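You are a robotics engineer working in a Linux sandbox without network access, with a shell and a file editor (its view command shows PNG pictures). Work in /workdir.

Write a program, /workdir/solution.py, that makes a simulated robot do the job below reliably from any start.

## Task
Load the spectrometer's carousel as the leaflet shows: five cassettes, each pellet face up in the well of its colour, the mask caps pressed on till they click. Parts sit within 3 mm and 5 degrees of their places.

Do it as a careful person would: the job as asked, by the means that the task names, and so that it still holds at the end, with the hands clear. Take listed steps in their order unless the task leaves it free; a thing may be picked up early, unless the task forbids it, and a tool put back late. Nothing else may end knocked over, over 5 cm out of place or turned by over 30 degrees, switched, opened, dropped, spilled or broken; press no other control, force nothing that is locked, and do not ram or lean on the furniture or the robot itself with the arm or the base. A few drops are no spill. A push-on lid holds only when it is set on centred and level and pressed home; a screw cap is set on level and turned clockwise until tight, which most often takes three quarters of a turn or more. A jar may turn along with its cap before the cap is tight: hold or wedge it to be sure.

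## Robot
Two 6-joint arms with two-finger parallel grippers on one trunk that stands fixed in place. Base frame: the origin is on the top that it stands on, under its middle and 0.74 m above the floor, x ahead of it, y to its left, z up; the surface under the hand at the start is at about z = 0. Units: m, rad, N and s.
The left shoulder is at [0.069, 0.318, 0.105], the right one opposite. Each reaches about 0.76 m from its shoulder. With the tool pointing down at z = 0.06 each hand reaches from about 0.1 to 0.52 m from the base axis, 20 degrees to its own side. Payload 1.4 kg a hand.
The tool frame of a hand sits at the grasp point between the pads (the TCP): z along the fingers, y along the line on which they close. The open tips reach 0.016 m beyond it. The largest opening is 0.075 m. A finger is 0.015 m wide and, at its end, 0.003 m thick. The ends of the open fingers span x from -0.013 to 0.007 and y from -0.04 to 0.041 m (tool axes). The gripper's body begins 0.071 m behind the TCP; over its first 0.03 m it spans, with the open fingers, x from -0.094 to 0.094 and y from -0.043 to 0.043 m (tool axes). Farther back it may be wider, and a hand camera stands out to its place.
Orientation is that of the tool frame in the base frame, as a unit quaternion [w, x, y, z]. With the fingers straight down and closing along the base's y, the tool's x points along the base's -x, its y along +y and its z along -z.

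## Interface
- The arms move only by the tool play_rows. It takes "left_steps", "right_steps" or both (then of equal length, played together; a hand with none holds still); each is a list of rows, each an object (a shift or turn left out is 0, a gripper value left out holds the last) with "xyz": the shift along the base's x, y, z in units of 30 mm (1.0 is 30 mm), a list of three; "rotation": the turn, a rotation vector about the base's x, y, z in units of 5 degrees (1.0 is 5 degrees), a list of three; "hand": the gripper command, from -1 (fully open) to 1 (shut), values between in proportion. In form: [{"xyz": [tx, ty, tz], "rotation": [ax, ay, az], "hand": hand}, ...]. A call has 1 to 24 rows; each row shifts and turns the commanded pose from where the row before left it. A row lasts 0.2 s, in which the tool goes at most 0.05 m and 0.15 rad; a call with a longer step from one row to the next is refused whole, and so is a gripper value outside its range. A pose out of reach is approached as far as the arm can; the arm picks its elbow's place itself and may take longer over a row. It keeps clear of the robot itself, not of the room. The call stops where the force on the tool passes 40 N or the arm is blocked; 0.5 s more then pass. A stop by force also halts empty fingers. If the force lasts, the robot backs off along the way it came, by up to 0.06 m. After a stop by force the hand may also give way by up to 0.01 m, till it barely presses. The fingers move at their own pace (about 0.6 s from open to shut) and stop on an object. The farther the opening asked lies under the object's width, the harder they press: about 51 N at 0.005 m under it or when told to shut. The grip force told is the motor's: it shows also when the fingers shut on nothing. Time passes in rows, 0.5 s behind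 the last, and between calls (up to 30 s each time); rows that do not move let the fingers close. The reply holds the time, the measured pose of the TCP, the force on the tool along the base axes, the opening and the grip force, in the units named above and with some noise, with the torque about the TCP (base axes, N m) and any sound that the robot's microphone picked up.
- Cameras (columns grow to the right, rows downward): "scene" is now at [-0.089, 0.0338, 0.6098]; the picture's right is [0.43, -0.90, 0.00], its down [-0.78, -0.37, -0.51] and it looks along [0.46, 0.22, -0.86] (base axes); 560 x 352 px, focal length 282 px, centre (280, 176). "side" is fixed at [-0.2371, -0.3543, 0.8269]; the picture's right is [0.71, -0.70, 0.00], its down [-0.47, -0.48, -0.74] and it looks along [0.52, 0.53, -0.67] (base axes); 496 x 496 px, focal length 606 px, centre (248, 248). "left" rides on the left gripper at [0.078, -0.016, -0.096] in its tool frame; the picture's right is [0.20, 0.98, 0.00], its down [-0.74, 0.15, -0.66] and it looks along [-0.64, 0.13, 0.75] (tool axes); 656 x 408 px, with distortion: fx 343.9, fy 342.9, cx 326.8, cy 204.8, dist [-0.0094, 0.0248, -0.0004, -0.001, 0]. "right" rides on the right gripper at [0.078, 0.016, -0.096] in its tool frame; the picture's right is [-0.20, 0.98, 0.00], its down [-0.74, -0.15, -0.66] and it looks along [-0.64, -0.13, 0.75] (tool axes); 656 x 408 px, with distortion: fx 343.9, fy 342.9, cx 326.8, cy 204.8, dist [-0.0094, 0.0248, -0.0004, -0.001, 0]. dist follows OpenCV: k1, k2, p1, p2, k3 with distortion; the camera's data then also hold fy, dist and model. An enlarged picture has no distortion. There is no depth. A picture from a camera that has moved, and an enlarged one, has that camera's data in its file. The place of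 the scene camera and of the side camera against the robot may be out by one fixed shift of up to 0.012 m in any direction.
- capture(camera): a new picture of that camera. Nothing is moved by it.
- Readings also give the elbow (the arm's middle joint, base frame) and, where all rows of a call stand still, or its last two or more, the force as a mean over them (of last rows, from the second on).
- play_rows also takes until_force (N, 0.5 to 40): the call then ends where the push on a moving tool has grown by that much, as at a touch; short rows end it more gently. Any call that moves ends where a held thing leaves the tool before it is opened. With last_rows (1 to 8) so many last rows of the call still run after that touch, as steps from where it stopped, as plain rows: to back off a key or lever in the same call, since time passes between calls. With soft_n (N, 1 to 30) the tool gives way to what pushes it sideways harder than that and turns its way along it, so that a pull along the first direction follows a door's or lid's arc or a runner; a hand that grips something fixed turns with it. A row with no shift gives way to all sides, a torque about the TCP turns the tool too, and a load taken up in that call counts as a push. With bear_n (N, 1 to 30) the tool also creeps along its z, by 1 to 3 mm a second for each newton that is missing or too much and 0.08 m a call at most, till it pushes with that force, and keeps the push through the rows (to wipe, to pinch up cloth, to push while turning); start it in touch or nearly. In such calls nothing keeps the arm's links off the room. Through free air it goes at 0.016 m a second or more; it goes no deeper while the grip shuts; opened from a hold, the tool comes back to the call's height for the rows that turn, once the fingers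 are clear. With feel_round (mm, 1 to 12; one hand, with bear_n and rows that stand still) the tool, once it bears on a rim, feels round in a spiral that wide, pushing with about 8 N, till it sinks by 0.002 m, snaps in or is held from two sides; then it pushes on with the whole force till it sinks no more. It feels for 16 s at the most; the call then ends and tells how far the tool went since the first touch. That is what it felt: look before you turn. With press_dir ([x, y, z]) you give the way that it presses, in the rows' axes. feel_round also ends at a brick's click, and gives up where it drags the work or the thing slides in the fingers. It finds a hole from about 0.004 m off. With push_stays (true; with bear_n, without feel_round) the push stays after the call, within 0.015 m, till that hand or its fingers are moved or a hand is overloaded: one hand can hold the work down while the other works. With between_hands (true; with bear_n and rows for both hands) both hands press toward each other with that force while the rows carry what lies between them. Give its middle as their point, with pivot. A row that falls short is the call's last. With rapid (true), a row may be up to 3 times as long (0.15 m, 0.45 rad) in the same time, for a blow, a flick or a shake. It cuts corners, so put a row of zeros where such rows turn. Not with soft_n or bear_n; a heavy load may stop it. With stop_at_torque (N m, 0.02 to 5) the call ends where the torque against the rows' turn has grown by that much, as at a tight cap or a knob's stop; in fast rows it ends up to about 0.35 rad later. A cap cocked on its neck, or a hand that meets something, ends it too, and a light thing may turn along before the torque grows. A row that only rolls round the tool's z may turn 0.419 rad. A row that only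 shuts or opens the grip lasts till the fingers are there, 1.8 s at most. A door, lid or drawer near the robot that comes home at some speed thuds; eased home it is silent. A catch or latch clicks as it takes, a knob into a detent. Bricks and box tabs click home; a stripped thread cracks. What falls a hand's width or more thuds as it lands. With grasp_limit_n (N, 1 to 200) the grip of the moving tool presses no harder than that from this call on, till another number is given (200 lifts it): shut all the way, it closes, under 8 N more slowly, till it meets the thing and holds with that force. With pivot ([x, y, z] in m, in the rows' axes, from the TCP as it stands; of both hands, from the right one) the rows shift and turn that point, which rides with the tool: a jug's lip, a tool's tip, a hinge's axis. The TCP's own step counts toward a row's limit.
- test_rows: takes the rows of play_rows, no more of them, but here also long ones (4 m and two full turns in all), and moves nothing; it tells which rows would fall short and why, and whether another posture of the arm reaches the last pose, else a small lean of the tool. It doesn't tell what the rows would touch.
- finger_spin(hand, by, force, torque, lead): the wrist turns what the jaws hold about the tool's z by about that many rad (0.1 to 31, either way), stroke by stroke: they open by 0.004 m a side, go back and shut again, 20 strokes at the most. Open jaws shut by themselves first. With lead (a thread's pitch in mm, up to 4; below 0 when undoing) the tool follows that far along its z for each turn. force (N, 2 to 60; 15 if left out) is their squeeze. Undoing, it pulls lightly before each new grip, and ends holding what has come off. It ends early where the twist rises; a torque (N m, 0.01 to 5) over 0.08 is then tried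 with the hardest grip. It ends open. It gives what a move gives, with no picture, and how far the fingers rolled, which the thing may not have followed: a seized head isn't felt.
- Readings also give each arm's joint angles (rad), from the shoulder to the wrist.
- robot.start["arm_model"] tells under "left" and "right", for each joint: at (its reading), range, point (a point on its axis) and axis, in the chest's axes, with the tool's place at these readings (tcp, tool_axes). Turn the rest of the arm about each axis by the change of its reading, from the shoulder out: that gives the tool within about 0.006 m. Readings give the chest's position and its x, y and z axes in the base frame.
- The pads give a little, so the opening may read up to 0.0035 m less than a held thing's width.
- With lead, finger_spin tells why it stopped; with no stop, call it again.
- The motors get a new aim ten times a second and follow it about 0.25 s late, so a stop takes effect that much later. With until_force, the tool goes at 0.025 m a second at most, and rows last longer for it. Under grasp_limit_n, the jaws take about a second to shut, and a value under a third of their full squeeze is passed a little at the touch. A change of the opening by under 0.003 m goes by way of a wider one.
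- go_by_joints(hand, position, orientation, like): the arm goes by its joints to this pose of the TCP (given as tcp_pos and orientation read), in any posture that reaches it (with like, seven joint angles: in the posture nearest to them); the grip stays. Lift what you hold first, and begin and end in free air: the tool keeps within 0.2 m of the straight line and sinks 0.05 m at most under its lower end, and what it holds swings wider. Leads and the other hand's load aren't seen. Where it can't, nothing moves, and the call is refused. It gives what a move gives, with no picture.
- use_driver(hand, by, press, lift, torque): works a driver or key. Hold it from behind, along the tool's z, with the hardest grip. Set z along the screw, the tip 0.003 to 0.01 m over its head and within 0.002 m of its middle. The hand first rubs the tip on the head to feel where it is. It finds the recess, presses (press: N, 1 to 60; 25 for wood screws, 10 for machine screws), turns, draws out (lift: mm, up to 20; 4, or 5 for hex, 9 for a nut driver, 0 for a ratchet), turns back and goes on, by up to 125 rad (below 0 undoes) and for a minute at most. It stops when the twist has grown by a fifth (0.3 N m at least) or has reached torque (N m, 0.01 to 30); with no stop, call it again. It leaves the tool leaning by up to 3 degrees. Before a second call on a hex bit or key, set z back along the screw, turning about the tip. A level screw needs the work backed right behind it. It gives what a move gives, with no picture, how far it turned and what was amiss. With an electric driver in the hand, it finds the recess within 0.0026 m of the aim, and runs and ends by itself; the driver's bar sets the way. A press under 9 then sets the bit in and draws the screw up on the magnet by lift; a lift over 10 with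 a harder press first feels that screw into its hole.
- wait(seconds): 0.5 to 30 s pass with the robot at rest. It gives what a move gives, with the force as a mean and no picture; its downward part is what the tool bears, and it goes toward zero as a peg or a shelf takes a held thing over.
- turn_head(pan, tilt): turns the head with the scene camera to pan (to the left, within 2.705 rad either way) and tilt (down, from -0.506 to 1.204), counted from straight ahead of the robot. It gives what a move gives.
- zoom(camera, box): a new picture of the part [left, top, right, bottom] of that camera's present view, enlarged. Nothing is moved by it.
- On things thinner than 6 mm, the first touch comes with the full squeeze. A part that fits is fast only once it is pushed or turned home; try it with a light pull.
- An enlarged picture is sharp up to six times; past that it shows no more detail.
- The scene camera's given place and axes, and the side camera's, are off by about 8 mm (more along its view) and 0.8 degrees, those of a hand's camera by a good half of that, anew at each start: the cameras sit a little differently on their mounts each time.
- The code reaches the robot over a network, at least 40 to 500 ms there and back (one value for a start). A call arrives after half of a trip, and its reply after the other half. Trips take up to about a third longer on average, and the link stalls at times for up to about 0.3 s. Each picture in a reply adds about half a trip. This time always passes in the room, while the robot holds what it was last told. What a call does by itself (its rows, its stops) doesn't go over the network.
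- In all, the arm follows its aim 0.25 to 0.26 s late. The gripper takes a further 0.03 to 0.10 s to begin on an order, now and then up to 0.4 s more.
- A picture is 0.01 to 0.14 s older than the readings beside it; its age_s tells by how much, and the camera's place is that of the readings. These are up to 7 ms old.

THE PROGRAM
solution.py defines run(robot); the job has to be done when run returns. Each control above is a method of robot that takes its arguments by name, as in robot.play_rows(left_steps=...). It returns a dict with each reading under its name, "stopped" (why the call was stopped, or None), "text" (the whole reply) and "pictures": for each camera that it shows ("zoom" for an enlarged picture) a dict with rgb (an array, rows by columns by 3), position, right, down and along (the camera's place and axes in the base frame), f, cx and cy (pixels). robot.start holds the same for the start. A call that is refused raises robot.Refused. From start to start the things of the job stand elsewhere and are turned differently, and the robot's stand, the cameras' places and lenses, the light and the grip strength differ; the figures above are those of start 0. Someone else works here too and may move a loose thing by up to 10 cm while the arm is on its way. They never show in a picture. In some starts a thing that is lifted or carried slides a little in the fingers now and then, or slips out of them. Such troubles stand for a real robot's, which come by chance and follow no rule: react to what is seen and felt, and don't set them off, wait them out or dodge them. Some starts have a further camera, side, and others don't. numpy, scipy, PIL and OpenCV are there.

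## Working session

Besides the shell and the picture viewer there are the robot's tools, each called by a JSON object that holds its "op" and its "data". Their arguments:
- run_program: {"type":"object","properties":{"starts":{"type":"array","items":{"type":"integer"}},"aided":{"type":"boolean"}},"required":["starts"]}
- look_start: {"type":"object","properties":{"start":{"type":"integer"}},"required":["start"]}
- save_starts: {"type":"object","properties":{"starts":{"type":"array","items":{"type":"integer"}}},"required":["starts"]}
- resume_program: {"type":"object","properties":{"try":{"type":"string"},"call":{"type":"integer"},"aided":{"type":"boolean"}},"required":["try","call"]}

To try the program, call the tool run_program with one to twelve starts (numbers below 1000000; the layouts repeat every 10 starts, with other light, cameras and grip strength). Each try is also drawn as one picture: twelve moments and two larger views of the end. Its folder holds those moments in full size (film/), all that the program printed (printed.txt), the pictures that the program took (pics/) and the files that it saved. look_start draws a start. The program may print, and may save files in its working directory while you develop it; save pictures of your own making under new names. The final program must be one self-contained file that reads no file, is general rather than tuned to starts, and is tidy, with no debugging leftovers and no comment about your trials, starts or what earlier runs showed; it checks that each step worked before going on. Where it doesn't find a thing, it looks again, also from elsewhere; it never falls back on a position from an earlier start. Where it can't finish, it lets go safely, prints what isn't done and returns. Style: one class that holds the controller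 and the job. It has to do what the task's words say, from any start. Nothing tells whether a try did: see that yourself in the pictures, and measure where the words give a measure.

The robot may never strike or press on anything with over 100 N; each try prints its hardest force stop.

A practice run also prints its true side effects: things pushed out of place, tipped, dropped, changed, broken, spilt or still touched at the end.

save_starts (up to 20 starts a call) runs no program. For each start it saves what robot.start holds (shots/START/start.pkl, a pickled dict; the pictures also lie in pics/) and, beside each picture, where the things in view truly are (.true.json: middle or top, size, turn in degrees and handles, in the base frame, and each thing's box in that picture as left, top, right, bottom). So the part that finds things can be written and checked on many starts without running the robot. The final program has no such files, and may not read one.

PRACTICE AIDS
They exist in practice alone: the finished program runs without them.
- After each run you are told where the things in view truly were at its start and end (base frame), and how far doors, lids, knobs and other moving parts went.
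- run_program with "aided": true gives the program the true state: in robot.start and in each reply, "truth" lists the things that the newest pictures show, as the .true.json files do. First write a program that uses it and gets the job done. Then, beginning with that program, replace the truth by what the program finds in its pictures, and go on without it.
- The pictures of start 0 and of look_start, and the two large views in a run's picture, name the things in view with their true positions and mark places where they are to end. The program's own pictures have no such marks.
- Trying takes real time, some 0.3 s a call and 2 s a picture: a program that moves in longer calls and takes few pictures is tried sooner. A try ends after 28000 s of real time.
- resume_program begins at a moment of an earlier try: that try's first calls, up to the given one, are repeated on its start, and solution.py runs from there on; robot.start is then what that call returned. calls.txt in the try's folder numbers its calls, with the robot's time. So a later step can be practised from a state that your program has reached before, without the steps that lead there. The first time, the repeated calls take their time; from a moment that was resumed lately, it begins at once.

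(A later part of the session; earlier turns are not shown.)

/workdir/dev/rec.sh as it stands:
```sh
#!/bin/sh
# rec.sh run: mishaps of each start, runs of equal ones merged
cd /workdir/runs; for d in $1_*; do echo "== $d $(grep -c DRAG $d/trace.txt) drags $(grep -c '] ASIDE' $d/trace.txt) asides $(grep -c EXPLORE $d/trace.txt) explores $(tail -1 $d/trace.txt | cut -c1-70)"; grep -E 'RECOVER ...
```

{"op": "run_program", "data": {"starts": [70,71,72,73,74,75,76,77,78,79], "aided": true}}

```text
start 70: the program ran to its end; ended at 1489 s after 794 calls; force stops 0; side effects: none; picture: runs/045_start70/film.png
truly, at the start (base frame, m): cassette body middle [0.195, 0.449, 0.016], turned 84.0 degrees; pellet support middle [0.309, 0.548, 0.02], turned -110.0 degrees; red ore pellet middle [0.114, 0.092, 0.006], turned -127.0 degrees; cassette body middle [0.311, 0.653, 0.016], turned -99.0 degrees; pellet support middle [0.454, 0.652, 0.02], turned -24.0 degrees; white ore pellet middle [0.342, -0.016, 0.006], turned -166.0 degrees; cassette body middle [0.219, 0.687, 0.016], turned -163.0 degrees; pellet support middle [0.114, 0.51, 0.02], turned 167.0 degrees; orange ore pellet middle [0.449, 0.301, 0.006], turned -168.0 degrees; cassette body middle [0.304, 0.471, 0.016], turned -119.0 degrees; pellet support middle [0.433, 0.72, 0.02], turned 152.0 degrees; black ore pellet middle [0.242, 0.046, 0.006], turned 112.0 degrees; cassette body middle [0.399, 0.473, 0.016], turned 77.0 degrees; pellet support middle [0.281, 0.769, 0.02], turned 156.0 degrees; green ore pellet middle [0.314, 0.178, 0.006], turned 65.0 degrees; mask cap middle [0.145, 0.175, 0.015], turned 150.0 degrees
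truly, at the end (base frame, m): cassette body middle [0.372, 0.259, 0.038], turned 6.0 degrees; pellet support middle [0.372, 0.341, 0.046], turned -124.0 degrees; red ore pellet middle [0.245, 0.3, 0.068], turned -38.0 degrees; cassette body middle [0.245, 0.301, 0.038], turned -138.0 degrees; pellet support middle [0.292, 0.367, 0.046], turned -27.0 degrees; white ore pellet middle [0.294, 0.233, 0.068], turned -133.0 degrees; cassette body middle [0.293, 0.367, 0.038], turned 145.0 degrees; pellet support middle [0.372, 0.26, 0.046], turned 68.0 degrees; orange ore pellet middle [0.372, 0.259, 0.068], turned -178.0 degrees; cassette body middle [0.371, 0.341, 0.038], turned -168.0 degrees; pellet support middle [0.244, 0.3, 0.046], turned 161.0 degrees; black ore pellet middle [0.372, 0.341, 0.068], turned 177.0 degrees; cassette body middle [0.293, 0.233, 0.038], turned 31.0 degrees; green ore pellet middle [0.292, 0.367, 0.068], turned 169.0 degrees; mask cap middle [0.372, 0.259, 0.062], turned 174.0 degrees; mask cap middle [0.293, 0.367, 0.062], turned -51.0 degrees
[220 v34] DROP support from [314.2 538.1 103.7] carousel [324.3 297.3  22. ]
[291 v42] DROP support from [460.7 644.5 108.9] carousel [324.1 297.2  22. ]
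[364 v51] DROP support from [244.5 292.8 124.8] carousel [324.2 297.2  22. ]
[794 v100] END stacks [4, 4, 4, 4, 4] real 2142 sim 1489

start 71: the program ran to its end; ended at 2600 s after 1296 calls; force stops 0; side effects: none; picture: runs/045_start71/film.png
truly, at the start (base frame, m): cassette body middle [0.451, 0.387, 0.016], turned -122.0 degrees; pellet support middle [0.513, 0.569, 0.02], turned 114.0 degrees; red ore pellet middle [0.134, -0.252, 0.006], turned -136.0 degrees; cassette body middle [0.82, 0.413, 0.016], turned 171.0 degrees; pellet support middle [0.612, 0.2, 0.02], turned 144.0 degrees; white ore pellet middle [0.106, -0.053, 0.006], turned 104.0 degrees; cassette body middle [0.652, 0.47, 0.016], turned -3.0 degrees; pellet support middle [0.788, 0.568, 0.02], turned -37.0 degrees; orange ore pellet middle [0.237, 0.076, 0.006], turned 21.0 degrees; cassette body middle [0.608, 0.398, 0.016], turned 137.0 degrees; pellet support middle [0.591, 0.275, 0.02], turned -29.0 degrees; black ore pellet middle [0.318, 0.093, 0.006], turned 32.0 degrees; cassette body middle [0.504, 0.316, 0.016], turned 171.0 degrees; pellet support middle [0.709, 0.351, 0.02], turned 109.0 degrees; green ore pellet middle [0.337, -0.19, 0.006], turned 119.0 degrees; mask cap middle [0.301, 0.243, 0.015], turned -34.0 degrees
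truly, at the end (base frame, m): cassette body middle [0.446, 0.133, 0.038], turned -174.0 degrees; pellet support middle [0.504, 0.192, 0.046], turned 109.0 degrees; red ore pellet middle [0.385, 0.252, 0.068], turned 8.0 degrees; cassette body middle [0.386, 0.251, 0.038], turned 141.0 degrees; pellet support middle [0.446, 0.133, 0.046], turned 138.0 degrees; white ore pellet middle [0.372, 0.169, 0.068], turned 163.0 degrees; cassette body middle [0.372, 0.17, 0.038], turned 3.0 degrees; pellet support middle [0.385, 0.252, 0.046], turned -43.0 degrees; orange ore pellet middle [0.446, 0.133, 0.068], turned 52.0 degrees; cassette body middle [0.466, 0.264, 0.038], turned 142.0 degrees; pellet support middle [0.466, 0.264, 0.046], turned -33.0 degrees; black ore pellet middle [0.504, 0.192, 0.068], turned 78.0 degrees; cassette body middle [0.504, 0.191, 0.038], turned 106.0 degrees; pellet support middle [0.372, 0.169, 0.046], turned 96.0 degrees; green ore pellet middle [0.466, 0.264, 0.068], turned -156.0 degrees; mask cap middle [0.446, 0.133, 0.062], turned -4.0 degrees
[240 v39]    !! stopped in row 9 (left hand): the held thing left the tool; the commanded pose is now the measured one | []
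[487 v66] DROP support from [467.1 159.4 144.6] carousel [426.9 199.9  22. ]
[601 v78] DROP support from [690.6 350.  107.8] carousel [426.8 199.8  22. ]
[793 v100]    !! stopped in row 9 (left hand): the held thing left the tool; the commanded pose is now the measured one | []
[1128 v137] DROP cap from [388.  227.3 165.9] carousel [426.5 199.8  22. ]
[1296 v155] END stacks [4, 4, 4, 4, 4] real 3143 sim 2600

start 72: the program ran to its end; ended at 2267 s after 1303 calls; force stops 0; side effects: xc support0 on the floor; picture: runs/045_start72/film.png
truly, at the start (base frame, m): cassette body middle [0.491, 0.39, 0.016], turned 141.0 degrees; pellet support middle [0.673, 0.416, 0.02], turned -112.0 degrees; red ore pellet middle [0.04, 0.082, 0.006], turned -123.0 degrees; cassette body middle [0.586, 0.338, 0.016], turned 1.0 degrees; pellet support middle [0.822, 0.387, 0.02], turned -79.0 degrees; white ore pellet middle [0.206, 0.106, 0.006], turned 102.0 degrees; cassette body middle [0.629, 0.494, 0.016], turned -2.0 degrees; pellet support middle [0.733, 0.472, 0.02], turned -177.0 degrees; orange ore pellet middle [0.316, -0.218, 0.006], turned 108.0 degrees; cassette body middle [0.691, 0.564, 0.016], turned -112.0 degrees; pellet support middle [0.713, 0.303, 0.02], turned -52.0 degrees; black ore pellet middle [0.298, -0.096, 0.006], turned 139.0 degrees; cassette body middle [0.327, 0.395, 0.016], turned -43.0 degrees; pellet support middle [0.58, 0.156, 0.02], turned -56.0 degrees; green ore pellet middle [0.347, 0.118, 0.006], turned -7.0 degrees; mask cap middle [0.29, 0.261, 0.015], turned 153.0 degrees
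truly, at the end (base frame, m): cassette body middle [0.445, 0.133, 0.038], turned 107.0 degrees; pellet support middle [-0.46, 0.584, -0.72], turned 138.0 degrees; red ore pellet middle [0.04, 0.082, 0.006], turned -123.0 degrees; cassette body middle [0.466, 0.264, 0.038], turned -9.0 degrees; pellet support middle [0.372, 0.171, 0.046], turned 65.0 degrees; white ore pellet middle [0.206, 0.106, 0.006], turned 102.0 degrees; cassette body middle [0.385, 0.251, 0.038], turned -38.0 degrees; pellet support middle [0.466, 0.264, 0.046], turned 153.0 degrees; orange ore pellet middle [0.316, -0.218, 0.006], turned 108.0 degrees; cassette body middle [0.372, 0.17, 0.038], turned -118.0 degrees; pellet support middle [0.445, 0.133, 0.046], turned -86.0 degrees; black ore pellet middle [0.298, -0.096, 0.006], turned 139.0 degrees; cassette body middle [0.503, 0.191, 0.038], turned -53.0 degrees; pellet support middle [0.504, 0.191, 0.046], turned -45.0 degrees; green ore pellet middle [0.347, 0.118, 0.006], turned -7.0 degrees; mask cap middle [0.29, 0.261, 0.015], turned 153.0 degrees
[393 v56] DROP support from [471.5 206.4 159.2] carousel [437.6 193.5  22. ]
Not done: the green well lacks its pellet, cap.
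Not done: the black well lacks its pellet, cap.
Not done: the orange well lacks its pellet, cap.
Not done: the white well lacks its pellet, cap.
Not done: the red well lacks its support, pellet, cap.
[1303 v239] END stacks [2, 2, 1, 2, 2] real 3045 sim 2267

start 73: the program ran to its end; ended at 1414 s after 818 calls; force stops 0; side effects: none; picture: runs/045_start73/film.png
truly, at the start (base frame, m): cassette body middle [0.194, 0.365, 0.016], turned -26.0 degrees; pellet support middle [0.441, 0.525, 0.02], turned -146.0 degrees; red ore pellet middle [0.422, -0.185, 0.006], turned 162.0 degrees; cassette body middle [0.448, 0.783, 0.016], turned -156.0 degrees; pellet support middle [0.161, 0.725, 0.02], turned 68.0 degrees; white ore pellet middle [0.218, -0.112, 0.006], turned 110.0 degrees; cassette body middle [0.135, 0.606, 0.016], turned 175.0 degrees; pellet support middle [0.223, 0.591, 0.02], turned 104.0 degrees; orange ore pellet middle [0.259, 0.141, 0.006], turned 3.0 degrees; cassette body middle [0.417, 0.676, 0.016], turned -33.0 degrees; pellet support middle [0.455, 0.345, 0.02], turned -125.0 degrees; black ore pellet middle [0.282, 0.038, 0.006], turned 122.0 degrees; cassette body middle [0.304, 0.731, 0.016], turned 36.0 degrees; pellet support middle [0.265, 0.518, 0.02], turned 138.0 degrees; green ore pellet middle [0.416, -0.116, 0.006], turned -11.0 degrees; mask cap middle [0.133, -0.086, 0.015], turned -51.0 degrees
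truly, at the end (base frame, m): cassette body middle [0.371, 0.341, 0.038], turned 4.0 degrees; pellet support middle [0.293, 0.367, 0.046], turned -131.0 degrees; red ore pellet middle [0.243, 0.301, 0.068], turned 164.0 degrees; cassette body middle [0.244, 0.3, 0.038], turned -177.0 degrees; pellet support middle [0.244, 0.3, 0.046], turned 42.0 degrees; white ore pellet middle [0.292, 0.233, 0.068], turned 150.0 degrees; cassette body middle [0.371, 0.259, 0.038], turned 99.0 degrees; pellet support middle [0.371, 0.259, 0.046], turned 34.0 degrees; orange ore pellet middle [0.371, 0.259, 0.068], turned 27.0 degrees; cassette body middle [0.293, 0.233, 0.038], turned -97.0 degrees; pellet support middle [0.293, 0.233, 0.046], turned -149.0 degrees; black ore pellet middle [0.371, 0.341, 0.068], turned -179.0 degrees; cassette body middle [0.293, 0.367, 0.038], turned -8.0 degrees; pellet support middle [0.371, 0.341, 0.046], turned 98.0 degrees; green ore pellet middle [0.292, 0.368, 0.068], turned 66.0 degrees; mask cap middle [0.371, 0.341, 0.062], turned 28.0 degrees
[310 v44] DROP support from [287.6 355.9 125.3] carousel [316.8 293.2  22. ]
[398 v56] DROP support from [161.8 709.4 106.9] carousel [316.8 293.1  22. ]
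[728 v91] DROP cap from [238.9 291.2 127.2] carousel [316.7 293.2  22. ]
[818 v102] END stacks [4, 4, 4, 4, 4] real 2001 sim 1414

start 74: the program ran to its end; ended at 1788 s after 1010 calls; force stops 0; side effects: none; picture: runs/045_start74/film.png
truly, at the start (base frame, m): cassette body middle [0.487, 0.138, 0.016], turned 78.0 degrees; pellet support middle [0.51, 0.416, 0.02], turned 150.0 degrees; red ore pellet middle [0.069, -0.05, 0.006], turned 84.0 degrees; cassette body middle [0.41, 0.365, 0.016], turned -16.0 degrees; pellet support middle [0.673, 0.582, 0.02], turned 164.0 degrees; white ore pellet middle [0.199, 0.202, 0.006], turned -130.0 degrees; cassette body middle [0.212, 0.292, 0.016], turned 48.0 degrees; pellet support middle [0.674, 0.412, 0.02], turned -19.0 degrees; orange ore pellet middle [0.369, -0.151, 0.006], turned -176.0 degrees; cassette body middle [0.743, 0.47, 0.016], turned 125.0 degrees; pellet support middle [0.424, 0.515, 0.02], turned 150.0 degrees; black ore pellet middle [-0.117, -0.034, 0.006], turned 142.0 degrees; cassette body middle [0.406, 0.008, 0.016], turned 118.0 degrees; pellet support middle [0.515, 0.247, 0.02], turned -28.0 degrees; green ore pellet middle [0.065, 0.113, 0.006], turned 155.0 degrees; mask cap middle [0.179, -0.216, 0.015], turned -4.0 degrees
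truly, at the end (base frame, m): cassette body middle [0.301, 0.17, 0.038], turned 82.0 degrees; pellet support middle [0.396, 0.264, 0.046], turned 150.0 degrees; red ore pellet middle [0.315, 0.252, 0.068], turned -98.0 degrees; cassette body middle [0.375, 0.133, 0.038], turned -87.0 degrees; pellet support middle [0.315, 0.252, 0.046], turned 126.0 degrees; white ore pellet middle [0.301, 0.17, 0.068], turned -152.0 degrees; cassette body middle [0.432, 0.191, 0.038], turned 3.0 degrees; orange ore pellet middle [0.375, 0.133, 0.068], turned -148.0 degrees; cassette body middle [0.315, 0.251, 0.038], turned 168.0 degrees; pellet support middle [0.432, 0.191, 0.046], turned 142.0 degrees; black ore pellet middle [0.432, 0.191, 0.068], turned -135.0 degrees; cassette body middle [0.396, 0.264, 0.038], turned 172.0 degrees; pellet support middle [0.375, 0.133, 0.046], turned -61.0 degrees; green ore pellet middle [0.396, 0.265, 0.068], turned -123.0 degrees; mask cap middle [0.315, 0.251, 0.062], turned 70.0 degrees; mask cap middle [0.375, 0.133, 0.062], turned 107.0 degrees
[95 v19] DROP body from [402.6 357.   82. ] carousel [365.1 195.1  22. ]
[170 v27] DROP body from [480.2 137.4  86.5] carousel [365.2 194.7  22. ]
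[210 v33]    !! stopped in row 9 (left hand): the held thing left the tool; the commanded pose is now the measured one | []
[707 v89] DROP cap from [317.7 119.6 134.1] carousel [365.6 194.5  22. ]
[1010 v132] END stacks [4, 4, 4, 4, 4] real 2539 sim 1788

start 75: the program ran to its end; ended at 1728 s after 908 calls; force stops 0; side effects: none; picture: runs/045_start75/film.png
truly, at the start (base frame, m): cassette body middle [0.28, -0.021, 0.016], turned -41.0 degrees; pellet support middle [0.261, 0.077, 0.02], turned -42.0 degrees; red ore pellet middle [0.503, -0.113, 0.006], turned -25.0 degrees; cassette body middle [0.04, -0.109, 0.016], turned 48.0 degrees; pellet support middle [0.156, 0.025, 0.02], turned -171.0 degrees; white ore pellet middle [0.53, -0.179, 0.006], turned 70.0 degrees; cassette body middle [0.182, -0.217, 0.016], turned -176.0 degrees; pellet support middle [0.101, -0.068, 0.02], turned -6.0 degrees; orange ore pellet middle [0.754, -0.403, 0.006], turned 28.0 degrees; cassette body middle [-0.042, 0.202, 0.016], turned -137.0 degrees; pellet support middle [0.19, 0.096, 0.02], turned -86.0 degrees; black ore pellet middle [0.566, -0.515, 0.006], turned 117.0 degrees; cassette body middle [0.401, 0.018, 0.016], turned -13.0 degrees; pellet support middle [0.277, 0.194, 0.02], turned -131.0 degrees; green ore pellet middle [0.602, -0.23, 0.006], turned 12.0 degrees; mask cap middle [0.634, -0.311, 0.015], turned 24.0 degrees
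truly, at the end (base frame, m): cassette body middle [0.396, -0.193, 0.038], turned -125.0 degrees; pellet support middle [0.301, -0.099, 0.046], turned -56.0 degrees; red ore pellet middle [0.315, -0.181, 0.068], turned -23.0 degrees; cassette body middle [0.375, -0.062, 0.038], turned 20.0 degrees; pellet support middle [0.375, -0.062, 0.046], turned 150.0 degrees; white ore pellet middle [0.396, -0.193, 0.068], turned 42.0 degrees; cassette body middle [0.433, -0.12, 0.038], turned -143.0 degrees; pellet support middle [0.433, -0.121, 0.046], turned -80.0 degrees; orange ore pellet middle [0.433, -0.121, 0.068], turned 62.0 degrees; cassette body middle [0.314, -0.181, 0.038], turned -94.0 degrees; pellet support middle [0.396, -0.193, 0.046], turned -141.0 degrees; black ore pellet middle [0.375, -0.061, 0.068], turned 177.0 degrees; cassette body middle [0.301, -0.099, 0.038], turned -27.0 degrees; pellet support middle [0.314, -0.18, 0.046], turned -171.0 degrees; green ore pellet middle [0.302, -0.099, 0.068], turned 43.0 degrees; mask cap middle [0.301, -0.099, 0.062], turned 74.0 degrees
[286 v39] DROP support from [104.  -71.8 104.1] carousel [ 370.  -126.7   22. ]
[552 v67] DROP pellet from [ 506.2 -189.7  120.5] carousel [ 370.1 -126.6   22. ]
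[908 v105] END stacks [4, 4, 4, 4, 4] real 2270 sim 1728

start 76: the program ran to its end; ended at 2357 s after 1536 calls; force stops 0; side effects: none; picture: runs/045_start76/film.png
truly, at the start (base frame, m): cassette body middle [0.273, 0.176, 0.016], turned -175.0 degrees; pellet support middle [0.442, 0.566, 0.02], turned -66.0 degrees; red ore pellet middle [0.074, 0.163, 0.006], turned 74.0 degrees; cassette body middle [0.28, 0.402, 0.016], turned 62.0 degrees; pellet support middle [0.575, 0.374, 0.02], turned 90.0 degrees; white ore pellet middle [0.242, -0.14, 0.006], turned -152.0 degrees; cassette body middle [0.442, 0.401, 0.016], turned -156.0 degrees; pellet support middle [0.674, 0.576, 0.02], turned 82.0 degrees; orange ore pellet middle [0.434, 0.145, 0.006], turned -119.0 degrees; cassette body middle [0.634, 0.678, 0.016], turned -78.0 degrees; pellet support middle [0.675, 0.379, 0.02], turned -158.0 degrees; black ore pellet middle [0.117, 0.352, 0.006], turned 141.0 degrees; cassette body middle [0.499, 0.228, 0.016], turned -15.0 degrees; pellet support middle [0.629, 0.491, 0.02], turned 38.0 degrees; green ore pellet middle [0.166, 0.136, 0.006], turned -70.0 degrees; mask cap middle [-0.035, -0.105, 0.015], turned 86.0 degrees
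truly, at the end (base frame, m): cassette body middle [0.396, 0.335, 0.038], turned 159.0 degrees; pellet support middle [0.298, 0.092, 0.024], turned -156.0 degrees; red ore pellet middle [0.314, 0.321, 0.068], turned 159.0 degrees; cassette body middle [0.433, 0.262, 0.038], turned 72.0 degrees; pellet support middle [0.433, 0.262, 0.046], turned 56.0 degrees; white ore pellet middle [0.298, 0.092, 0.046], turned -135.0 degrees; cassette body middle [0.376, 0.203, 0.038], turned 152.0 degrees; pellet support middle [0.375, 0.203, 0.046], turned 51.0 degrees; orange ore pellet middle [0.375, 0.203, 0.068], turned -94.0 degrees; cassette body middle [0.298, 0.092, 0.016], turned 168.0 degrees; pellet support middle [0.397, 0.335, 0.046], turned 160.0 degrees; black ore pellet middle [0.433, 0.261, 0.068], turned 123.0 degrees; cassette body middle [0.314, 0.322, 0.038], turned 9.0 degrees; pellet support middle [0.314, 0.321, 0.046], turned -10.0 degrees; green ore pellet middle [0.397, 0.335, 0.068], turned -40.0 degrees; mask cap middle [0.298, 0.092, 0.04], turned 154.0 degrees
[279 v41] DROP support from [431.4 566.2  99.5] carousel [360.  276.3  22. ]
[396 v63] DROP support from [403.6 375.1 142.1] carousel [360.1 276.4  22. ]
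Not done: the white well lacks its cap.
[1536 v239] END stacks [4, 4, 4, 3, 4] real 3271 sim 2357

start 77: the program ran to its end; ended at 1299 s after 710 calls; force stops 0; side effects: none; picture: runs/045_start77/film.png
truly, at the start (base frame, m): cassette body middle [0.606, 0.481, 0.016], turned 118.0 degrees; pellet support middle [0.448, 0.366, 0.02], turned -158.0 degrees; red ore pellet middle [0.132, -0.046, 0.006], turned -164.0 degrees; cassette body middle [0.231, 0.319, 0.016], turned -90.0 degrees; pellet support middle [0.561, 0.395, 0.02], turned 1.0 degrees; white ore pellet middle [0.328, 0.016, 0.006], turned -135.0 degrees; cassette body middle [0.77, 0.451, 0.016], turned 2.0 degrees; pellet support middle [0.719, 0.526, 0.02], turned -74.0 degrees; orange ore pellet middle [0.016, 0.149, 0.006], turned 92.0 degrees; cassette body middle [0.343, 0.43, 0.016], turned 108.0 degrees; pellet support middle [0.572, 0.297, 0.02], turned -118.0 degrees; black ore pellet middle [0.222, -0.153, 0.006], turned -81.0 degrees; cassette body middle [0.662, 0.31, 0.016], turned -43.0 degrees; pellet support middle [0.513, 0.445, 0.02], turned 57.0 degrees; green ore pellet middle [-0.121, 0.007, 0.006], turned -11.0 degrees; mask cap middle [0.226, 0.115, 0.015], turned 123.0 degrees
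truly, at the end (base frame, m): cassette body middle [0.396, 0.264, 0.038], turned 104.0 degrees; pellet support middle [0.433, 0.191, 0.046], turned 176.0 degrees; red ore pellet middle [0.315, 0.252, 0.068], turned -96.0 degrees; cassette body middle [0.433, 0.191, 0.038], turned -144.0 degrees; pellet support middle [0.396, 0.264, 0.046], turned -16.0 degrees; white ore pellet middle [0.301, 0.171, 0.068], turned -106.0 degrees; cassette body middle [0.315, 0.252, 0.038], turned -29.0 degrees; pellet support middle [0.315, 0.252, 0.046], turned -104.0 degrees; orange ore pellet middle [0.375, 0.133, 0.068], turned -140.0 degrees; cassette body middle [0.375, 0.133, 0.038], turned 55.0 degrees; pellet support middle [0.301, 0.171, 0.046], turned -145.0 degrees; black ore pellet middle [0.433, 0.191, 0.068], turned -26.0 degrees; cassette body middle [0.302, 0.17, 0.038], turned -81.0 degrees; pellet support middle [0.375, 0.133, 0.046], turned 22.0 degrees; green ore pellet middle [0.396, 0.264, 0.068], turned 75.0 degrees; mask cap middle [0.396, 0.264, 0.062], turned 145.0 degrees
[710 v84] END stacks [4, 4, 4, 4, 4] real 1871 sim 1299

start 78: the program ran to its end; ended at 1447 s after 868 calls; force stops 0; side effects: none; picture: runs/045_start78/film.png
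truly, at the start (base frame, m): cassette body middle [0.641, 0.25, 0.016], turned -101.0 degrees; pellet support middle [0.63, 0.521, 0.02], turned -52.0 degrees; red ore pellet middle [0.309, -0.166, 0.006], turned 40.0 degrees; cassette body middle [0.316, 0.47, 0.016], turned 99.0 degrees; pellet support middle [0.414, 0.33, 0.02], turned -101.0 degrees; white ore pellet middle [0.554, 0.163, 0.006], turned 5.0 degrees; cassette body middle [0.44, 0.466, 0.016], turned -106.0 degrees; pellet support middle [0.631, 0.419, 0.02], turned 160.0 degrees; orange ore pellet middle [0.157, 0.138, 0.006], turned -121.0 degrees; cassette body middle [0.499, 0.392, 0.016], turned -58.0 degrees; pellet support middle [0.517, 0.226, 0.02], turned 103.0 degrees; black ore pellet middle [0.262, -0.22, 0.006], turned -10.0 degrees; cassette body middle [0.758, 0.478, 0.016], turned 167.0 degrees; pellet support middle [0.234, 0.33, 0.02], turned -135.0 degrees; green ore pellet middle [0.089, -0.054, 0.006], turned -47.0 degrees; mask cap middle [0.242, 0.085, 0.015], turned 85.0 degrees
truly, at the end (base frame, m): cassette body middle [0.301, 0.17, 0.038], turned -142.0 degrees; pellet support middle [0.314, 0.251, 0.046], turned -52.0 degrees; red ore pellet middle [0.315, 0.251, 0.068], turned 92.0 degrees; cassette body middle [0.433, 0.191, 0.038], turned 55.0 degrees; pellet support middle [0.375, 0.134, 0.046], turned -142.0 degrees; white ore pellet middle [0.301, 0.17, 0.068], turned -68.0 degrees; cassette body middle [0.375, 0.133, 0.038], turned -161.0 degrees; pellet support middle [0.301, 0.17, 0.046], turned -141.0 degrees; orange ore pellet middle [0.375, 0.134, 0.068], turned -107.0 degrees; cassette body middle [0.395, 0.264, 0.038], turned -78.0 degrees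; pellet support middle [0.395, 0.264, 0.046], turned 105.0 degrees; black ore pellet middle [0.433, 0.191, 0.068], turned 43.0 degrees; cassette body middle [0.315, 0.251, 0.038], turned 122.0 degrees; pellet support middle [0.432, 0.191, 0.046], turned 166.0 degrees; green ore pellet middle [0.396, 0.264, 0.068], turned 35.0 degrees; mask cap middle [0.433, 0.191, 0.062], turned 120.0 degrees
[281 v39] DROP support from [418.5 286.4 151.3] carousel [371.9 201.7  22. ]
[372 v49] DROP support from [634.1 418.  120.4] carousel [372.  201.6  22. ]
[783 v94] DROP cap from [374.9  20.5  88.4] carousel [372.  201.5  22. ]
[868 v102] END stacks [4, 4, 4, 4, 4] real 2038 sim 1446

start 79: the program ran to its end; ended at 1604 s after 985 calls; force stops 0; side effects: none; picture: runs/045_start79/film.png
truly, at the start (base frame, m): cassette body middle [0.239, -0.263, 0.016], turned 149.0 degrees; pellet support middle [0.219, 0.138, 0.02], turned 23.0 degrees; red ore pellet middle [0.678, -0.571, 0.006], turned -56.0 degrees; cassette body middle [0.207, -0.1, 0.016], turned -57.0 degrees; pellet support middle [0.37, -0.086, 0.02], turned -95.0 degrees; white ore pellet middle [0.401, -0.348, 0.006], turned -28.0 degrees; cassette body middle [0.416, 0.006, 0.016], turned -19.0 degrees; pellet support middle [0.297, -0.154, 0.02], turned 31.0 degrees; orange ore pellet middle [0.529, -0.29, 0.006], turned -101.0 degrees; cassette body middle [0.114, 0.115, 0.016], turned -51.0 degrees; pellet support middle [0.541, -0.131, 0.02], turned 22.0 degrees; black ore pellet middle [0.434, -0.505, 0.006], turned 132.0 degrees; cassette body middle [0.283, 0.084, 0.016], turned -135.0 degrees; pellet support middle [0.139, 0.023, 0.02], turned -152.0 degrees;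 green ore pellet middle [0.614, -0.217, 0.006], turned 161.0 degrees; mask cap middle [0.536, -0.552, 0.015], turned 150.0 degrees
truly, at the end (base frame, m): cassette body middle [0.504, -0.19, 0.038], turned -178.0 degrees; pellet support middle [0.373, -0.169, 0.046], turned -56.0 degrees; red ore pellet middle [0.386, -0.251, 0.068], turned -15.0 degrees; cassette body middle [0.447, -0.133, 0.038], turned -87.0 degrees; pellet support middle [0.466, -0.264, 0.046], turned -125.0 degrees; white ore pellet middle [0.467, -0.264, 0.068], turned -45.0 degrees; cassette body middle [0.385, -0.251, 0.038], turned -32.0 degrees; pellet support middle [0.504, -0.19, 0.046], turned 23.0 degrees; orange ore pellet middle [0.504, -0.189, 0.068], turned -52.0 degrees; cassette body middle [0.466, -0.264, 0.038], turned -170.0 degrees; pellet support middle [0.386, -0.251, 0.046], turned 1.0 degrees; black ore pellet middle [0.447, -0.132, 0.068], turned -176.0 degrees; cassette body middle [0.373, -0.169, 0.038], turned -164.0 degrees; pellet support middle [0.447, -0.132, 0.046], turned 163.0 degrees; green ore pellet middle [0.373, -0.169, 0.068], turned 135.0 degrees; mask cap middle [0.504, -0.19, 0.062], turned -64.0 degrees
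[128 v22] DROP body from [111.6 113.2  87.5] carousel [ 430.4 -195.2   22. ]
[247 v38]    !! stopped in row 9 (right hand): the held thing left the tool; the commanded pose is now the measured one | []
[400 v56] DROP support from [210.5 137.9 100.4] carousel [ 430.4 -195.1   22. ]
[693 v93] DROP cap from [ 490.4 -181.9  129.1] carousel [ 430.3 -195.2   22. ]
[985 v125] END stacks [4, 4, 4, 4, 4] real 2223 sim 1604
```

```bash
cd /workdir/dev; ./rec.sh 045 110 14; grep -n "" ../runs/045_start76/trace.txt | head -150 | cut -c1-220
```

```text
== 045_start70 0 drags 4 asides 4 explores [794 v100] END stacks [4, 4, 4, 4, 4] real 2142 sim 1489
  [222v34] the left arm stopped: dropped for practice x2
  [315v46] a support isn't where it was 
  [366v51] the left arm stopped: dropped for practice 
  [658v85] the cap didn't go home 
  [664v86] the cap in the fingers isn't recognised x2
== 045_start71 17 drags 21 asides 11 explores [1296 v155] END stacks [4, 4, 4, 4, 4] real 3143 sim 2600
  [124v26] a body isn't where it was 
  [240v39] !! stopped in row 9 (left hand): the held thing left the tool; the commanded pose is now the measured one | [] 
  [242v39] the left arm stopped: stopped in row 9 (left hand): the held thing left the tool; the commanded pose is now th 
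  [336v51] a body needs another stroke x3
  [489v66] the left arm stopped: dropped for practice x2
  [700v91] a support isn't where it was 
  [728v94] a support needs another grasp 
  [749v96] a support lies otherwise than it seemed 
  [793v100] !! stopped in row 9 (left hand): the held thing left the tool; the commanded pose is now the measured one | [] 
  [795v100] the left arm stopped: stopped in row 9 (left hand): the held thing left the tool; the commanded pose is now th 
  [982v123] the left arm stopped: it fell short x2
  [1130v137] the left arm stopped: dropped for practice 
== 045_start72 13 drags 14 asides 49 explores [1303 v239] END stacks [2, 2, 1, 2, 2] real 3045 sim 2267
  [117v24] a body isn't where it was 
  [195v34] a body needs another grasp 
  [395v56] the left arm stopped: dropped for practice 
  [622v94] a support needs another stroke 
  [650v98] a support isn't where it was 
  [752v118] a support needs another grasp x2
== 045_start73 0 drags 8 asides 4 explores [818 v102] END stacks [4, 4, 4, 4, 4] real 2001 sim 1414
  [312v44] the left arm stopped: dropped for practice x3
== 045_start74 3 drags 11 asides 6 explores [1010 v132] END stacks [4, 4, 4, 4, 4] real 2539 sim 1788
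  [97v19] the left arm stopped: dropped for practice x2
  [210v33] !! stopped in row 9 (left hand): the held thing left the tool; the commanded pose is now the measured one | [] 
  [212v33] the left arm stopped: stopped in row 9 (left hand): the held thing left the tool; the commanded pose is now th 
  [709v89] the left arm stopped: dropped for practice 
  [799v101] a cap isn't where it was x2
== 045_start75 4 drags 8 asides 4 explores [908 v105] END stacks [4, 4, 4, 4, 4] real 2270 sim 1728
  [178v28] the right arm stopped: it fell short 
  [193v28] right hand would fall short: row 15 (row 15: the arm would meet the other arm; short by 0.016 m and 0.035 rad; 
  [288v39] the right arm stopped: dropped for practice x2
== 045_start76 3 drags 18 asides 30 explores [1536 v239] END stacks [4, 4, 4, 3, 4] real 3271 sim 2357
  [281v41] the left arm stopped: dropped for practice 
  [334v56] a support lies otherwise than it seemed 
  [398v63] the left arm stopped: dropped for practice 
  [435v70] a support lies otherwise than it seemed 
  [609v89] the left arm stopped: it fell short 
  [627v90] left hand would fall short: row 10 (row 10: the arm would meet the robot's body; short by 0.021 m and 0.0 rad; 
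  [636v91] the left arm stopped: it fell short 
  [718v100] left hand would fall short: row 12 (row 12: the arm would meet the robot's body; short by 0.005 m and 0.0 rad; 
  [969v130] a cap isn't where it was 
  [1093v151] the cap in the white well doesn't sit right 
  [1120v155] the pellet of the white well isn't seen 
  [1164v158] the cap didn't go home 
  [1191v163] a cap isn't where it was x4
== 045_start77 3 drags 4 asides 0 explores [710 v84] END stacks [4, 4, 4, 4, 4] real 1871 sim 1299
== 045_start78 4 drags 8 asides 4 explores [868 v102] END stacks [4, 4, 4, 4, 4] real 2038 sim 1446
  [283v39] the left arm stopped: dropped for practice x2
  [588v72] the left arm stopped: it fell short 
  [785v94] the left arm stopped: dropped for practice 
== 045_start79 3 drags 9 asides 7 explores [985 v125] END stacks [4, 4, 4, 4, 4] real 2223 sim 1604
  [130v22] the right arm stopped: dropped for practice 
  [179v31] a body isn't where it was 
  [247v38] !! stopped in row 9 (right hand): the held thing left the tool; the commanded pose is now the measured one | [ 
  [249v38] the right arm stopped: stopped in row 9 (right hand): the held thing left the tool; the commanded pose is now  
  [402v56] the right arm stopped: dropped for practice x2
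1:[0 v0] EVENTS [np.int64(5), np.int64(6), np.int64(13)]
2:[16 v1]   look scene seen 5 new  lost [] missing ['cap', 'support', 'body', 'pellet', 'well']
3:[18 v2]   look scene seen 3 new  lost [] missing ['cap', 'support', 'body', 'pellet', 'well']
4:[20 v3]   look scene seen 0 new  lost [] missing ['cap', 'support', 'body', 'pellet', 'well']
5:[22 v4]   look scene seen 0 new  lost [] missing ['cap', 'support', 'body', 'pellet', 'well']
6:[24 v5]   look scene seen 7 new  lost [] missing ['cap', 'support', 'body', 'pellet', 'well']
7:[26 v6]   look scene seen 15 new  lost [] missing ['cap', 'body', 'pellet']
8:[28 v7]   look scene seen 0 new  lost [] missing ['cap', 'body', 'pellet']
9:[30 v8]   look scene seen 0 new  lost [] missing ['cap', 'body', 'pellet']
10:[32 v9]   look scene seen 2 new  lost [] missing ['cap', 'body', 'pellet']
11:[34 v10]   look scene seen 2 new  lost [] missing ['body', 'pellet']
12:[36 v11]   look scene seen 0 new  lost [] missing ['body', 'pellet']
13:[37 v11] CALIBRATE left
14:[42 v12]   look left seen 11 new ['body[276.6 406.8]'] lost [] missing ['pellet']
15:[47 v13]   look left seen 8 new [] lost [] missing ['pellet']
16:[52 v14]   look left seen 12 new [] lost [] missing ['pellet']
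17:[57 v15]   look left seen 9 new [] lost [] missing ['pellet']
18:[57 v15]   base [-14.6   1.9  -2.1] off [ 0.3 -0.3 -0.1 -2.5 -0.4 -0.1] mount [-5.9  0.9 -0.9]
19:[57 v15] EXPLORE ['pellet']
20:[62 v16]   look left seen 7 new ['black pellet[114.4 356.1]'] lost [] missing ['pellet']
21:[62 v16] EXPLORE ['pellet']
22:[64 v16]    ## play_rows ['left_mean force: [-5.05, 11.26, -5.0]', 'right_mean force: [0.21, 0.53, -0.24]']
23:[68 v17]   look left seen 1 new [] lost [] missing ['pellet']
24:[68 v17] EXPLORE ['pellet']
25:[73 v18]   look left seen 11 new [] lost [] missing ['pellet']
26:[73 v18] EXPLORE ['pellet']
27:[78 v19]   look left seen 8 new [] lost [] missing ['pellet']
28:[78 v19] EXPLORE ['pellet']
29:[84 v20]   look left seen 6 new ['red pellet[ 69.7 166.3]'] lost [] missing []
30:[84 v20] PICK left body[274.9 405.9] cost 0.8 lean 0.40 open 66 q [ 29.  -9. 136.  40.  16.  43.]
31:[84 v20]   lookouts [array([ 0.,  0., 47.]), array([-28.8,   8.2,  87. ]), array([ -9.6, -33.7,  87. ])] 0.1s
32:[91 v21]   look left seen 10 new [] lost [] missing []
33:[91 v21]   sight [-0.1 -0.   0. ] q 0.94 truth[280. 402.  16.] tilt 0
34:[92 v21]   settle [-0.6  0.4 -1.3] -> [-0.6  0.4 -1.3] in 0
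35:[94 v21]   settle [ 1.5 -0.1  0.9] -> [0.  0.1 0.1] in 1
36:[96 v21]   held w 49.7 foot err [-0.1  0.   0.2]
37:[96 v21] INSERT body black well[428.8 265.7]
38:[96 v21]   lookouts [array([-0.,  0., 36.]), array([ 26.5, -37.7,  36. ]), array([-26.5,  37.7,  76. ])] 0.2s
39:[101 v22]   look left seen 7 new [] lost [] missing []
40:[101 v22]   hold dfoot [ 0.2  0.3 -0.1] daxis [-0.5  0.   0.2] at [426.7 265.7  69.9] truth[432. 261.  70.] tilt 1
41:[107 v22]   settle [-3.1  0.8 -3.8] -> [-0.1  0.1 -0. ] in 5
42:[108 v22]   entered [-1.5  0.2  0.1] (mouth 8)
43:[109 v22]   seated [-1.5  0.2  0.1] snap False F [0.7, -0.8, 1.9] truth[433. 262.  38.] tilt 1
44:[113 v23]   look left seen 9 new [] lost [] missing []
45:[113 v23]   check off [-0.4  0.4] lean [ 0.1 -0.1] q 0.97 truth[433. 262.  38.] tilt 0
46:[113 v23] PICK left body[267.4 179.5] cost 1.5 lean 0.40 open 66 q [-36.  -2. 129.  51. -22. -76.]
47:[113 v23]   lookouts [array([-0.,  0., 47.]), array([-22.6, -19.7,  87. ]), array([45.6, -6.6, 47. ])] 0.2s
48:[118 v24]   look left seen 14 new [] lost [] missing []
49:[118 v24]   sight [ 0.6 -0.3  0. ] q 0.97 truth[273. 176.  16.] tilt 0
50:[119 v24]   settle [ 1.7 -0.8 -0.1] -> [ 1.7 -0.8 -0.1] in 0
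51:[121 v24]   settle [ 2.7 -1.3  1. ] -> [ 0.6 -0.3  0.4] in 1
52:[124 v24]   held w 51.1 foot err [0.7 0.  0.2]
53:[124 v24] INSERT body green well[391.4 338.9]
54:[124 v24]   lookouts [array([-0., -0., 36.]), array([  9.6, -33.7,  76. ]), array([-38.5,  25.4,  76. ])] 0.3s
55:[129 v25]   look left seen 7 new [] lost [] missing []
56:[129 v25]   hold dfoot [-0.3  0.2  0.3] daxis [-0.1  0.   0.1] at [389.7 340.1  68.5] truth[395. 336.  68.] tilt 1
57:[132 v25]   settle [-0.2 -0.4 -3.2] -> [-0.3  0.  -0.1] in 2
58:[133 v25]   entered [-1.8 -1.5  2.3] (mouth 8)
59:[134 v25]   seated [-1.8 -1.5  2.3] snap False F [1.9, 1.1, 1.0] truth[395. 335.  40.] tilt 1
60:[138 v26]   look left seen 10 new [] lost [] missing []
61:[138 v26]   check off [-0.2  0.3] lean [-0.1 -0. ] q 0.96 truth[396. 335.  38.] tilt 0
62:[138 v26] PICK left body[437.8 405.3] cost 0.5 lean 0.30 open 66 q [ 14.  26.  95.  46.  -6. -20.]
63:[138 v26]   lookouts [array([-0., -0., 47.]), array([ 44.6, -11.8,  47. ]), array([-24.7, -17. ,  87. ])] 0.2s
64:[143 v27]   look left seen 7 new [] lost [] missing []
65:[143 v27]   sight [-0.  0.  0.] q 0.94 truth[442. 401.  16.] tilt 0
66:[146 v27]   settle [ 2.   0.8 -2.7] -> [-0.2  0.  -2.2] in 2
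67:[150 v27]   settle [ 2.1 -0.8 -2.4] -> [ 1.3 -0.   0.2] in 3
68:[152 v27]   held w 50.1 foot err [1.6 0.  0.5]
69:[152 v27] INSERT body orange well[370.9 207. ]
70:[152 v27]   lookouts [array([-0.,  0., 36.]), array([ -9.8, -33.6,  76. ]), array([ 19., -42.,  36.])] 0.3s
71:[157 v28]   look left seen 9 new [] lost [] missing []
72:[157 v28]   hold dfoot [-0.3  0.4 -0.7] daxis [ 0.  0. -0.] at [369.9 208.6  69.9] truth[374. 205.  70.] tilt 1
73:[162 v28]   settle [-0.9  1.7 -3.1] -> [ 0.3 -0.6  0.1] in 4
74:[163 v28]   entered [-0.6 -0.3  2.9] (mouth 8)
75:[164 v28]   seated [-0.6 -0.3  2.9] snap False F [1.6, -0.1, 0.9] truth[374. 203.  41.] tilt 1
76:[168 v29]   look left seen 10 new [] lost [] missing []
77:[168 v29]   check off [-0.3 -0.2] lean [-0.1 -0.1] q 0.99 truth[375. 203.  38.] tilt 0
78:[168 v29] PICK left body[494.6 232.8] cost 0.7 lean 0.30 open 66 q [-8. 36. 78. 52.  6. 20.]
79:[168 v29]   lookouts [array([-0.,  0., 47.]), array([-16.9, -30.7,  87. ]), array([-26.3,  14.5,  87. ])] 0.2s
80:[173 v30]   look left seen 3 new [] lost [] missing []
81:[173 v30]   sight [ 0.1 -0.   0. ] q 0.95 truth[499. 228.  16.] tilt 0
82:[174 v30]   settle [ 0.1  0.8 -1. ] -> [ 0.1  0.8 -1. ] in 0
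83:[179 v30]   settle [ 1.3  0.3 -2. ] -> [-1.2 -0.7 -0.2] in 4
84:[181 v30]   held w 49.5 foot err [-1.2  0.  -0.7]
85:[181 v30] INSERT body red well[309.8 325.7]
86:[181 v30]   lookouts [array([-0., -0., 36.]), array([ -3.1, -34.9,  76. ]), array([ 26.8, -37.5,  36. ])] 0.2s
87:[186 v31]   look left seen 8 new [] lost [] missing []
88:[186 v31]   hold dfoot [0.5 0.2 0.3] daxis [-0.2  0.   0.1] at [309.9 326.5  72.6] truth[315. 323.  72.] tilt 1
89:[188 v31]   settle [-0.1 -0.8 -0.5] -> [-0.1 -0.1 -0. ] in 1
90:[189 v31]   entered [-0.8 -0.2  3.6] (mouth 8)
91:[191 v31]   seated [-0.8  0.1  2.1] snap False F [-0.3, -0.6, 0.3] truth[314. 322.  40.] tilt 0
92:[195 v32]   look left seen 13 new [] lost [] missing []
93:[195 v32]   check off [-0.4 -0.1] lean [ 0.1 -0.1] q 1.00 truth[314. 322.  38.] tilt 0
94:[195 v32] DRAG left body[629.5 685.1] cost 18.3 lean 1.05 open 0 q [ 34.  64.  53.   5.  -9. -95.] F3 stroke [-33.5 -21.9  -0. ] truth[634. 678.  16.] tilt 0
95:[195 v32]   lookouts [array([ 2.2,  2.1, 66.2]), array([-32.7,   0.8, 106.2]), array([-33.9,  30.7,  66.2])] 0.2s
96:[202 v33]   look left seen 1 new [] lost [] missing []
97:[202 v33]   sight [-1.1 -1.   0. ] q 0.99 truth[634. 678.  16.] tilt 0
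98:[203 v33]   settle [-0.4 -0.4 -1.8] -> [-0.4 -0.4 -1.8] in 0
99:[205 v33]   dragged truth[602. 657.  16.] tilt 0
100:[205 v33] DRAG left body[605.  668.8] cost 17.8 lean 0.95 open 0 q [ 37.  60.  57.  11.   3. -87.] F3 stroke [-33.5 -21.9  -0. ] truth[602. 657.  16.] tilt 0
101:[205 v33]   lookouts [array([ 2.1,  2.2, 59.4]), array([-28.7,  36.5,  59.4]), array([-32.6,   6.7,  99.4])] 0.1s
102:[210 v34]   look left seen 1 new [] lost [] missing []
103:[210 v34]   sight [-9.3 -4.8  0. ] q 0.96 truth[602. 657.  16.] tilt 0
104:[214 v34]   settle [-0.1 -2.9 -5. ] -> [-0.7  0.2 -1.8] in 3
105:[216 v34]   dragged truth[568. 633.  16.] tilt 0
106:[216 v34] PICK left body[572.3 648.7] cost 5.2 lean 0.80 open 66 q [ 29.  56.  54.  29. -17. -17.] ASIDE
107:[216 v34]   lookouts [array([ 3.7,  2.5, 50.9]), array([ 13.9, -42.4,  50.9]), array([-42.3,  -0.7,  50.9])] 0.1s
108:[222 v35]   look left seen 2 new [] lost [] missing []
109:[222 v35]   sight [ -9.6 -10.    0. ] q 0.90 truth[568. 633.  16.] tilt 0
110:[225 v35]   settle [ 0.3 -0.6 -3. ] -> [1.3 0.6 1.4] in 2
111:[227 v35]   settle [-0.2 -0.4 -1.2] -> [ 0.6 -1.   0.4] in 1
112:[229 v35]   held w 49.8 foot err [1.2 0.  0.4]
113:[229 v35] ASIDE
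114:[229 v35]   spot [420. 480.   0.] axis [0. 0. 1.] fall 0.00 lean 0.80 0.4s
115:[234 v36]   look left seen 3 new [] lost [] missing []
116:[240 v37]   look left seen 6 new [] lost [] missing []
117:[240 v37] PICK left body[418.5 480.5] cost 0.4 lean 0.30 open 66 q [25. 27. 94. 45. -0.  0.]
118:[240 v37]   lookouts [array([-0., -0., 47.]), array([-27.1, -12.9,  87. ]), array([ 42.1, -18.7,  47. ])] 0.2s
119:[245 v38]   look left seen 4 new [] lost [] missing []
120:[245 v38]   sight [ 0.2 -0.1  0. ] q 0.91 truth[423. 476.  16.] tilt 0
121:[246 v38]   settle [ 1.1  0.7 -0.1] -> [ 1.1  0.7 -0.1] in 0
122:[247 v38]   settle [ 0.8  0.8 -0.5] -> [ 0.8  0.8 -0.5] in 0
123:[249 v38]   held w 50.4 foot err [ 0.2  0.  -1.1]
124:[249 v38] INSERT body white well[297.6 244.3]
125:[249 v38]   lookouts [array([-0.,  0., 36.]), array([ -7.9, -34.1,  76. ]), array([ 21.4, -40.9,  36. ])] 0.5s
126:[254 v39]   look left seen 8 new [] lost [] missing []
127:[254 v39]   hold dfoot [-0.1  0.3 -0.1] daxis [ 0.1  0.  -0. ] at [295.6 244.7  71.8] truth[300. 241.  72.] tilt 0
128:[257 v39]   settle [-0.6  0.7 -1.2] -> [ 0.1 -0.4  0. ] in 2
129:[258 v39]   entered [-1.1  0.4  3. ] (mouth 8)
130:[259 v39]   seated [-1.2 -0.2  3. ] snap False F [-2.0, 0.3, 0.7] truth[301. 240.  41.] tilt 1
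131:[263 v40]   look left seen 11 new [] lost [] missing []
132:[263 v40]   check off [-0.8 -0.1] lean [-0.4  0. ] q 0.98 truth[301. 240.  38.] tilt 0
133:[263 v40] PICK left support[437.3 570.7] cost 0.0 lean 0.30 open 53 q [34. 40. 68. 57. -0.  0.]
134:[263 v40]   lookouts [array([-0. , -0. , 28.5]), array([-24.8, -16.9,  68.5]), array([-44.5,  12. ,  28.5])] 0.1s
135:[269 v41]   look left seen 3 new [] lost [] missing []
136:[269 v41]   sight [0.1 0.1 0. ] q 0.96 truth[442. 566.  20.] tilt 0
137:[270 v41]   settle [ 1.3  0.5 -1.8] -> [ 1.3  0.5 -1.8] in 0
138:[276 v41]   settle [-0.7  0.5 -1.9] -> [1.2 0.1 0.1] in 5
139:[279 v41] DROP support from [431.4 566.2  99.5] carousel [360.  276.3  22. ]
140:[281 v41] RECOVER RuntimeError: the left arm stopped: dropped for practice
141:[281 v41] EXPLORE ['support']
142:[291 v42]   look scene seen 7 new  lost [] missing ['support']
143:[291 v42]   after drop [410. 556.  20.] 0; [575. 374.  20.] 0; [674. 576.  20.] 0; [675. 379.  20.] 0; [629. 491.  20.] 0
144:[293 v43]   look scene seen 5 new  lost [] missing ['support']
145:[295 v44]   look scene seen 0 new  lost [] missing ['support']
146:[297 v45]   look scene seen 0 new  lost [] missing ['support']
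147:[299 v46]   look scene seen 10 new  lost [] missing ['support']
148:[301 v47]   look scene seen 12 new  lost [] missing ['support']
149:[303 v48]   look scene seen 0 new  lost [] missing ['support']
150:[305 v49]   look scene seen 1 new  lost [] missing ['support']
```

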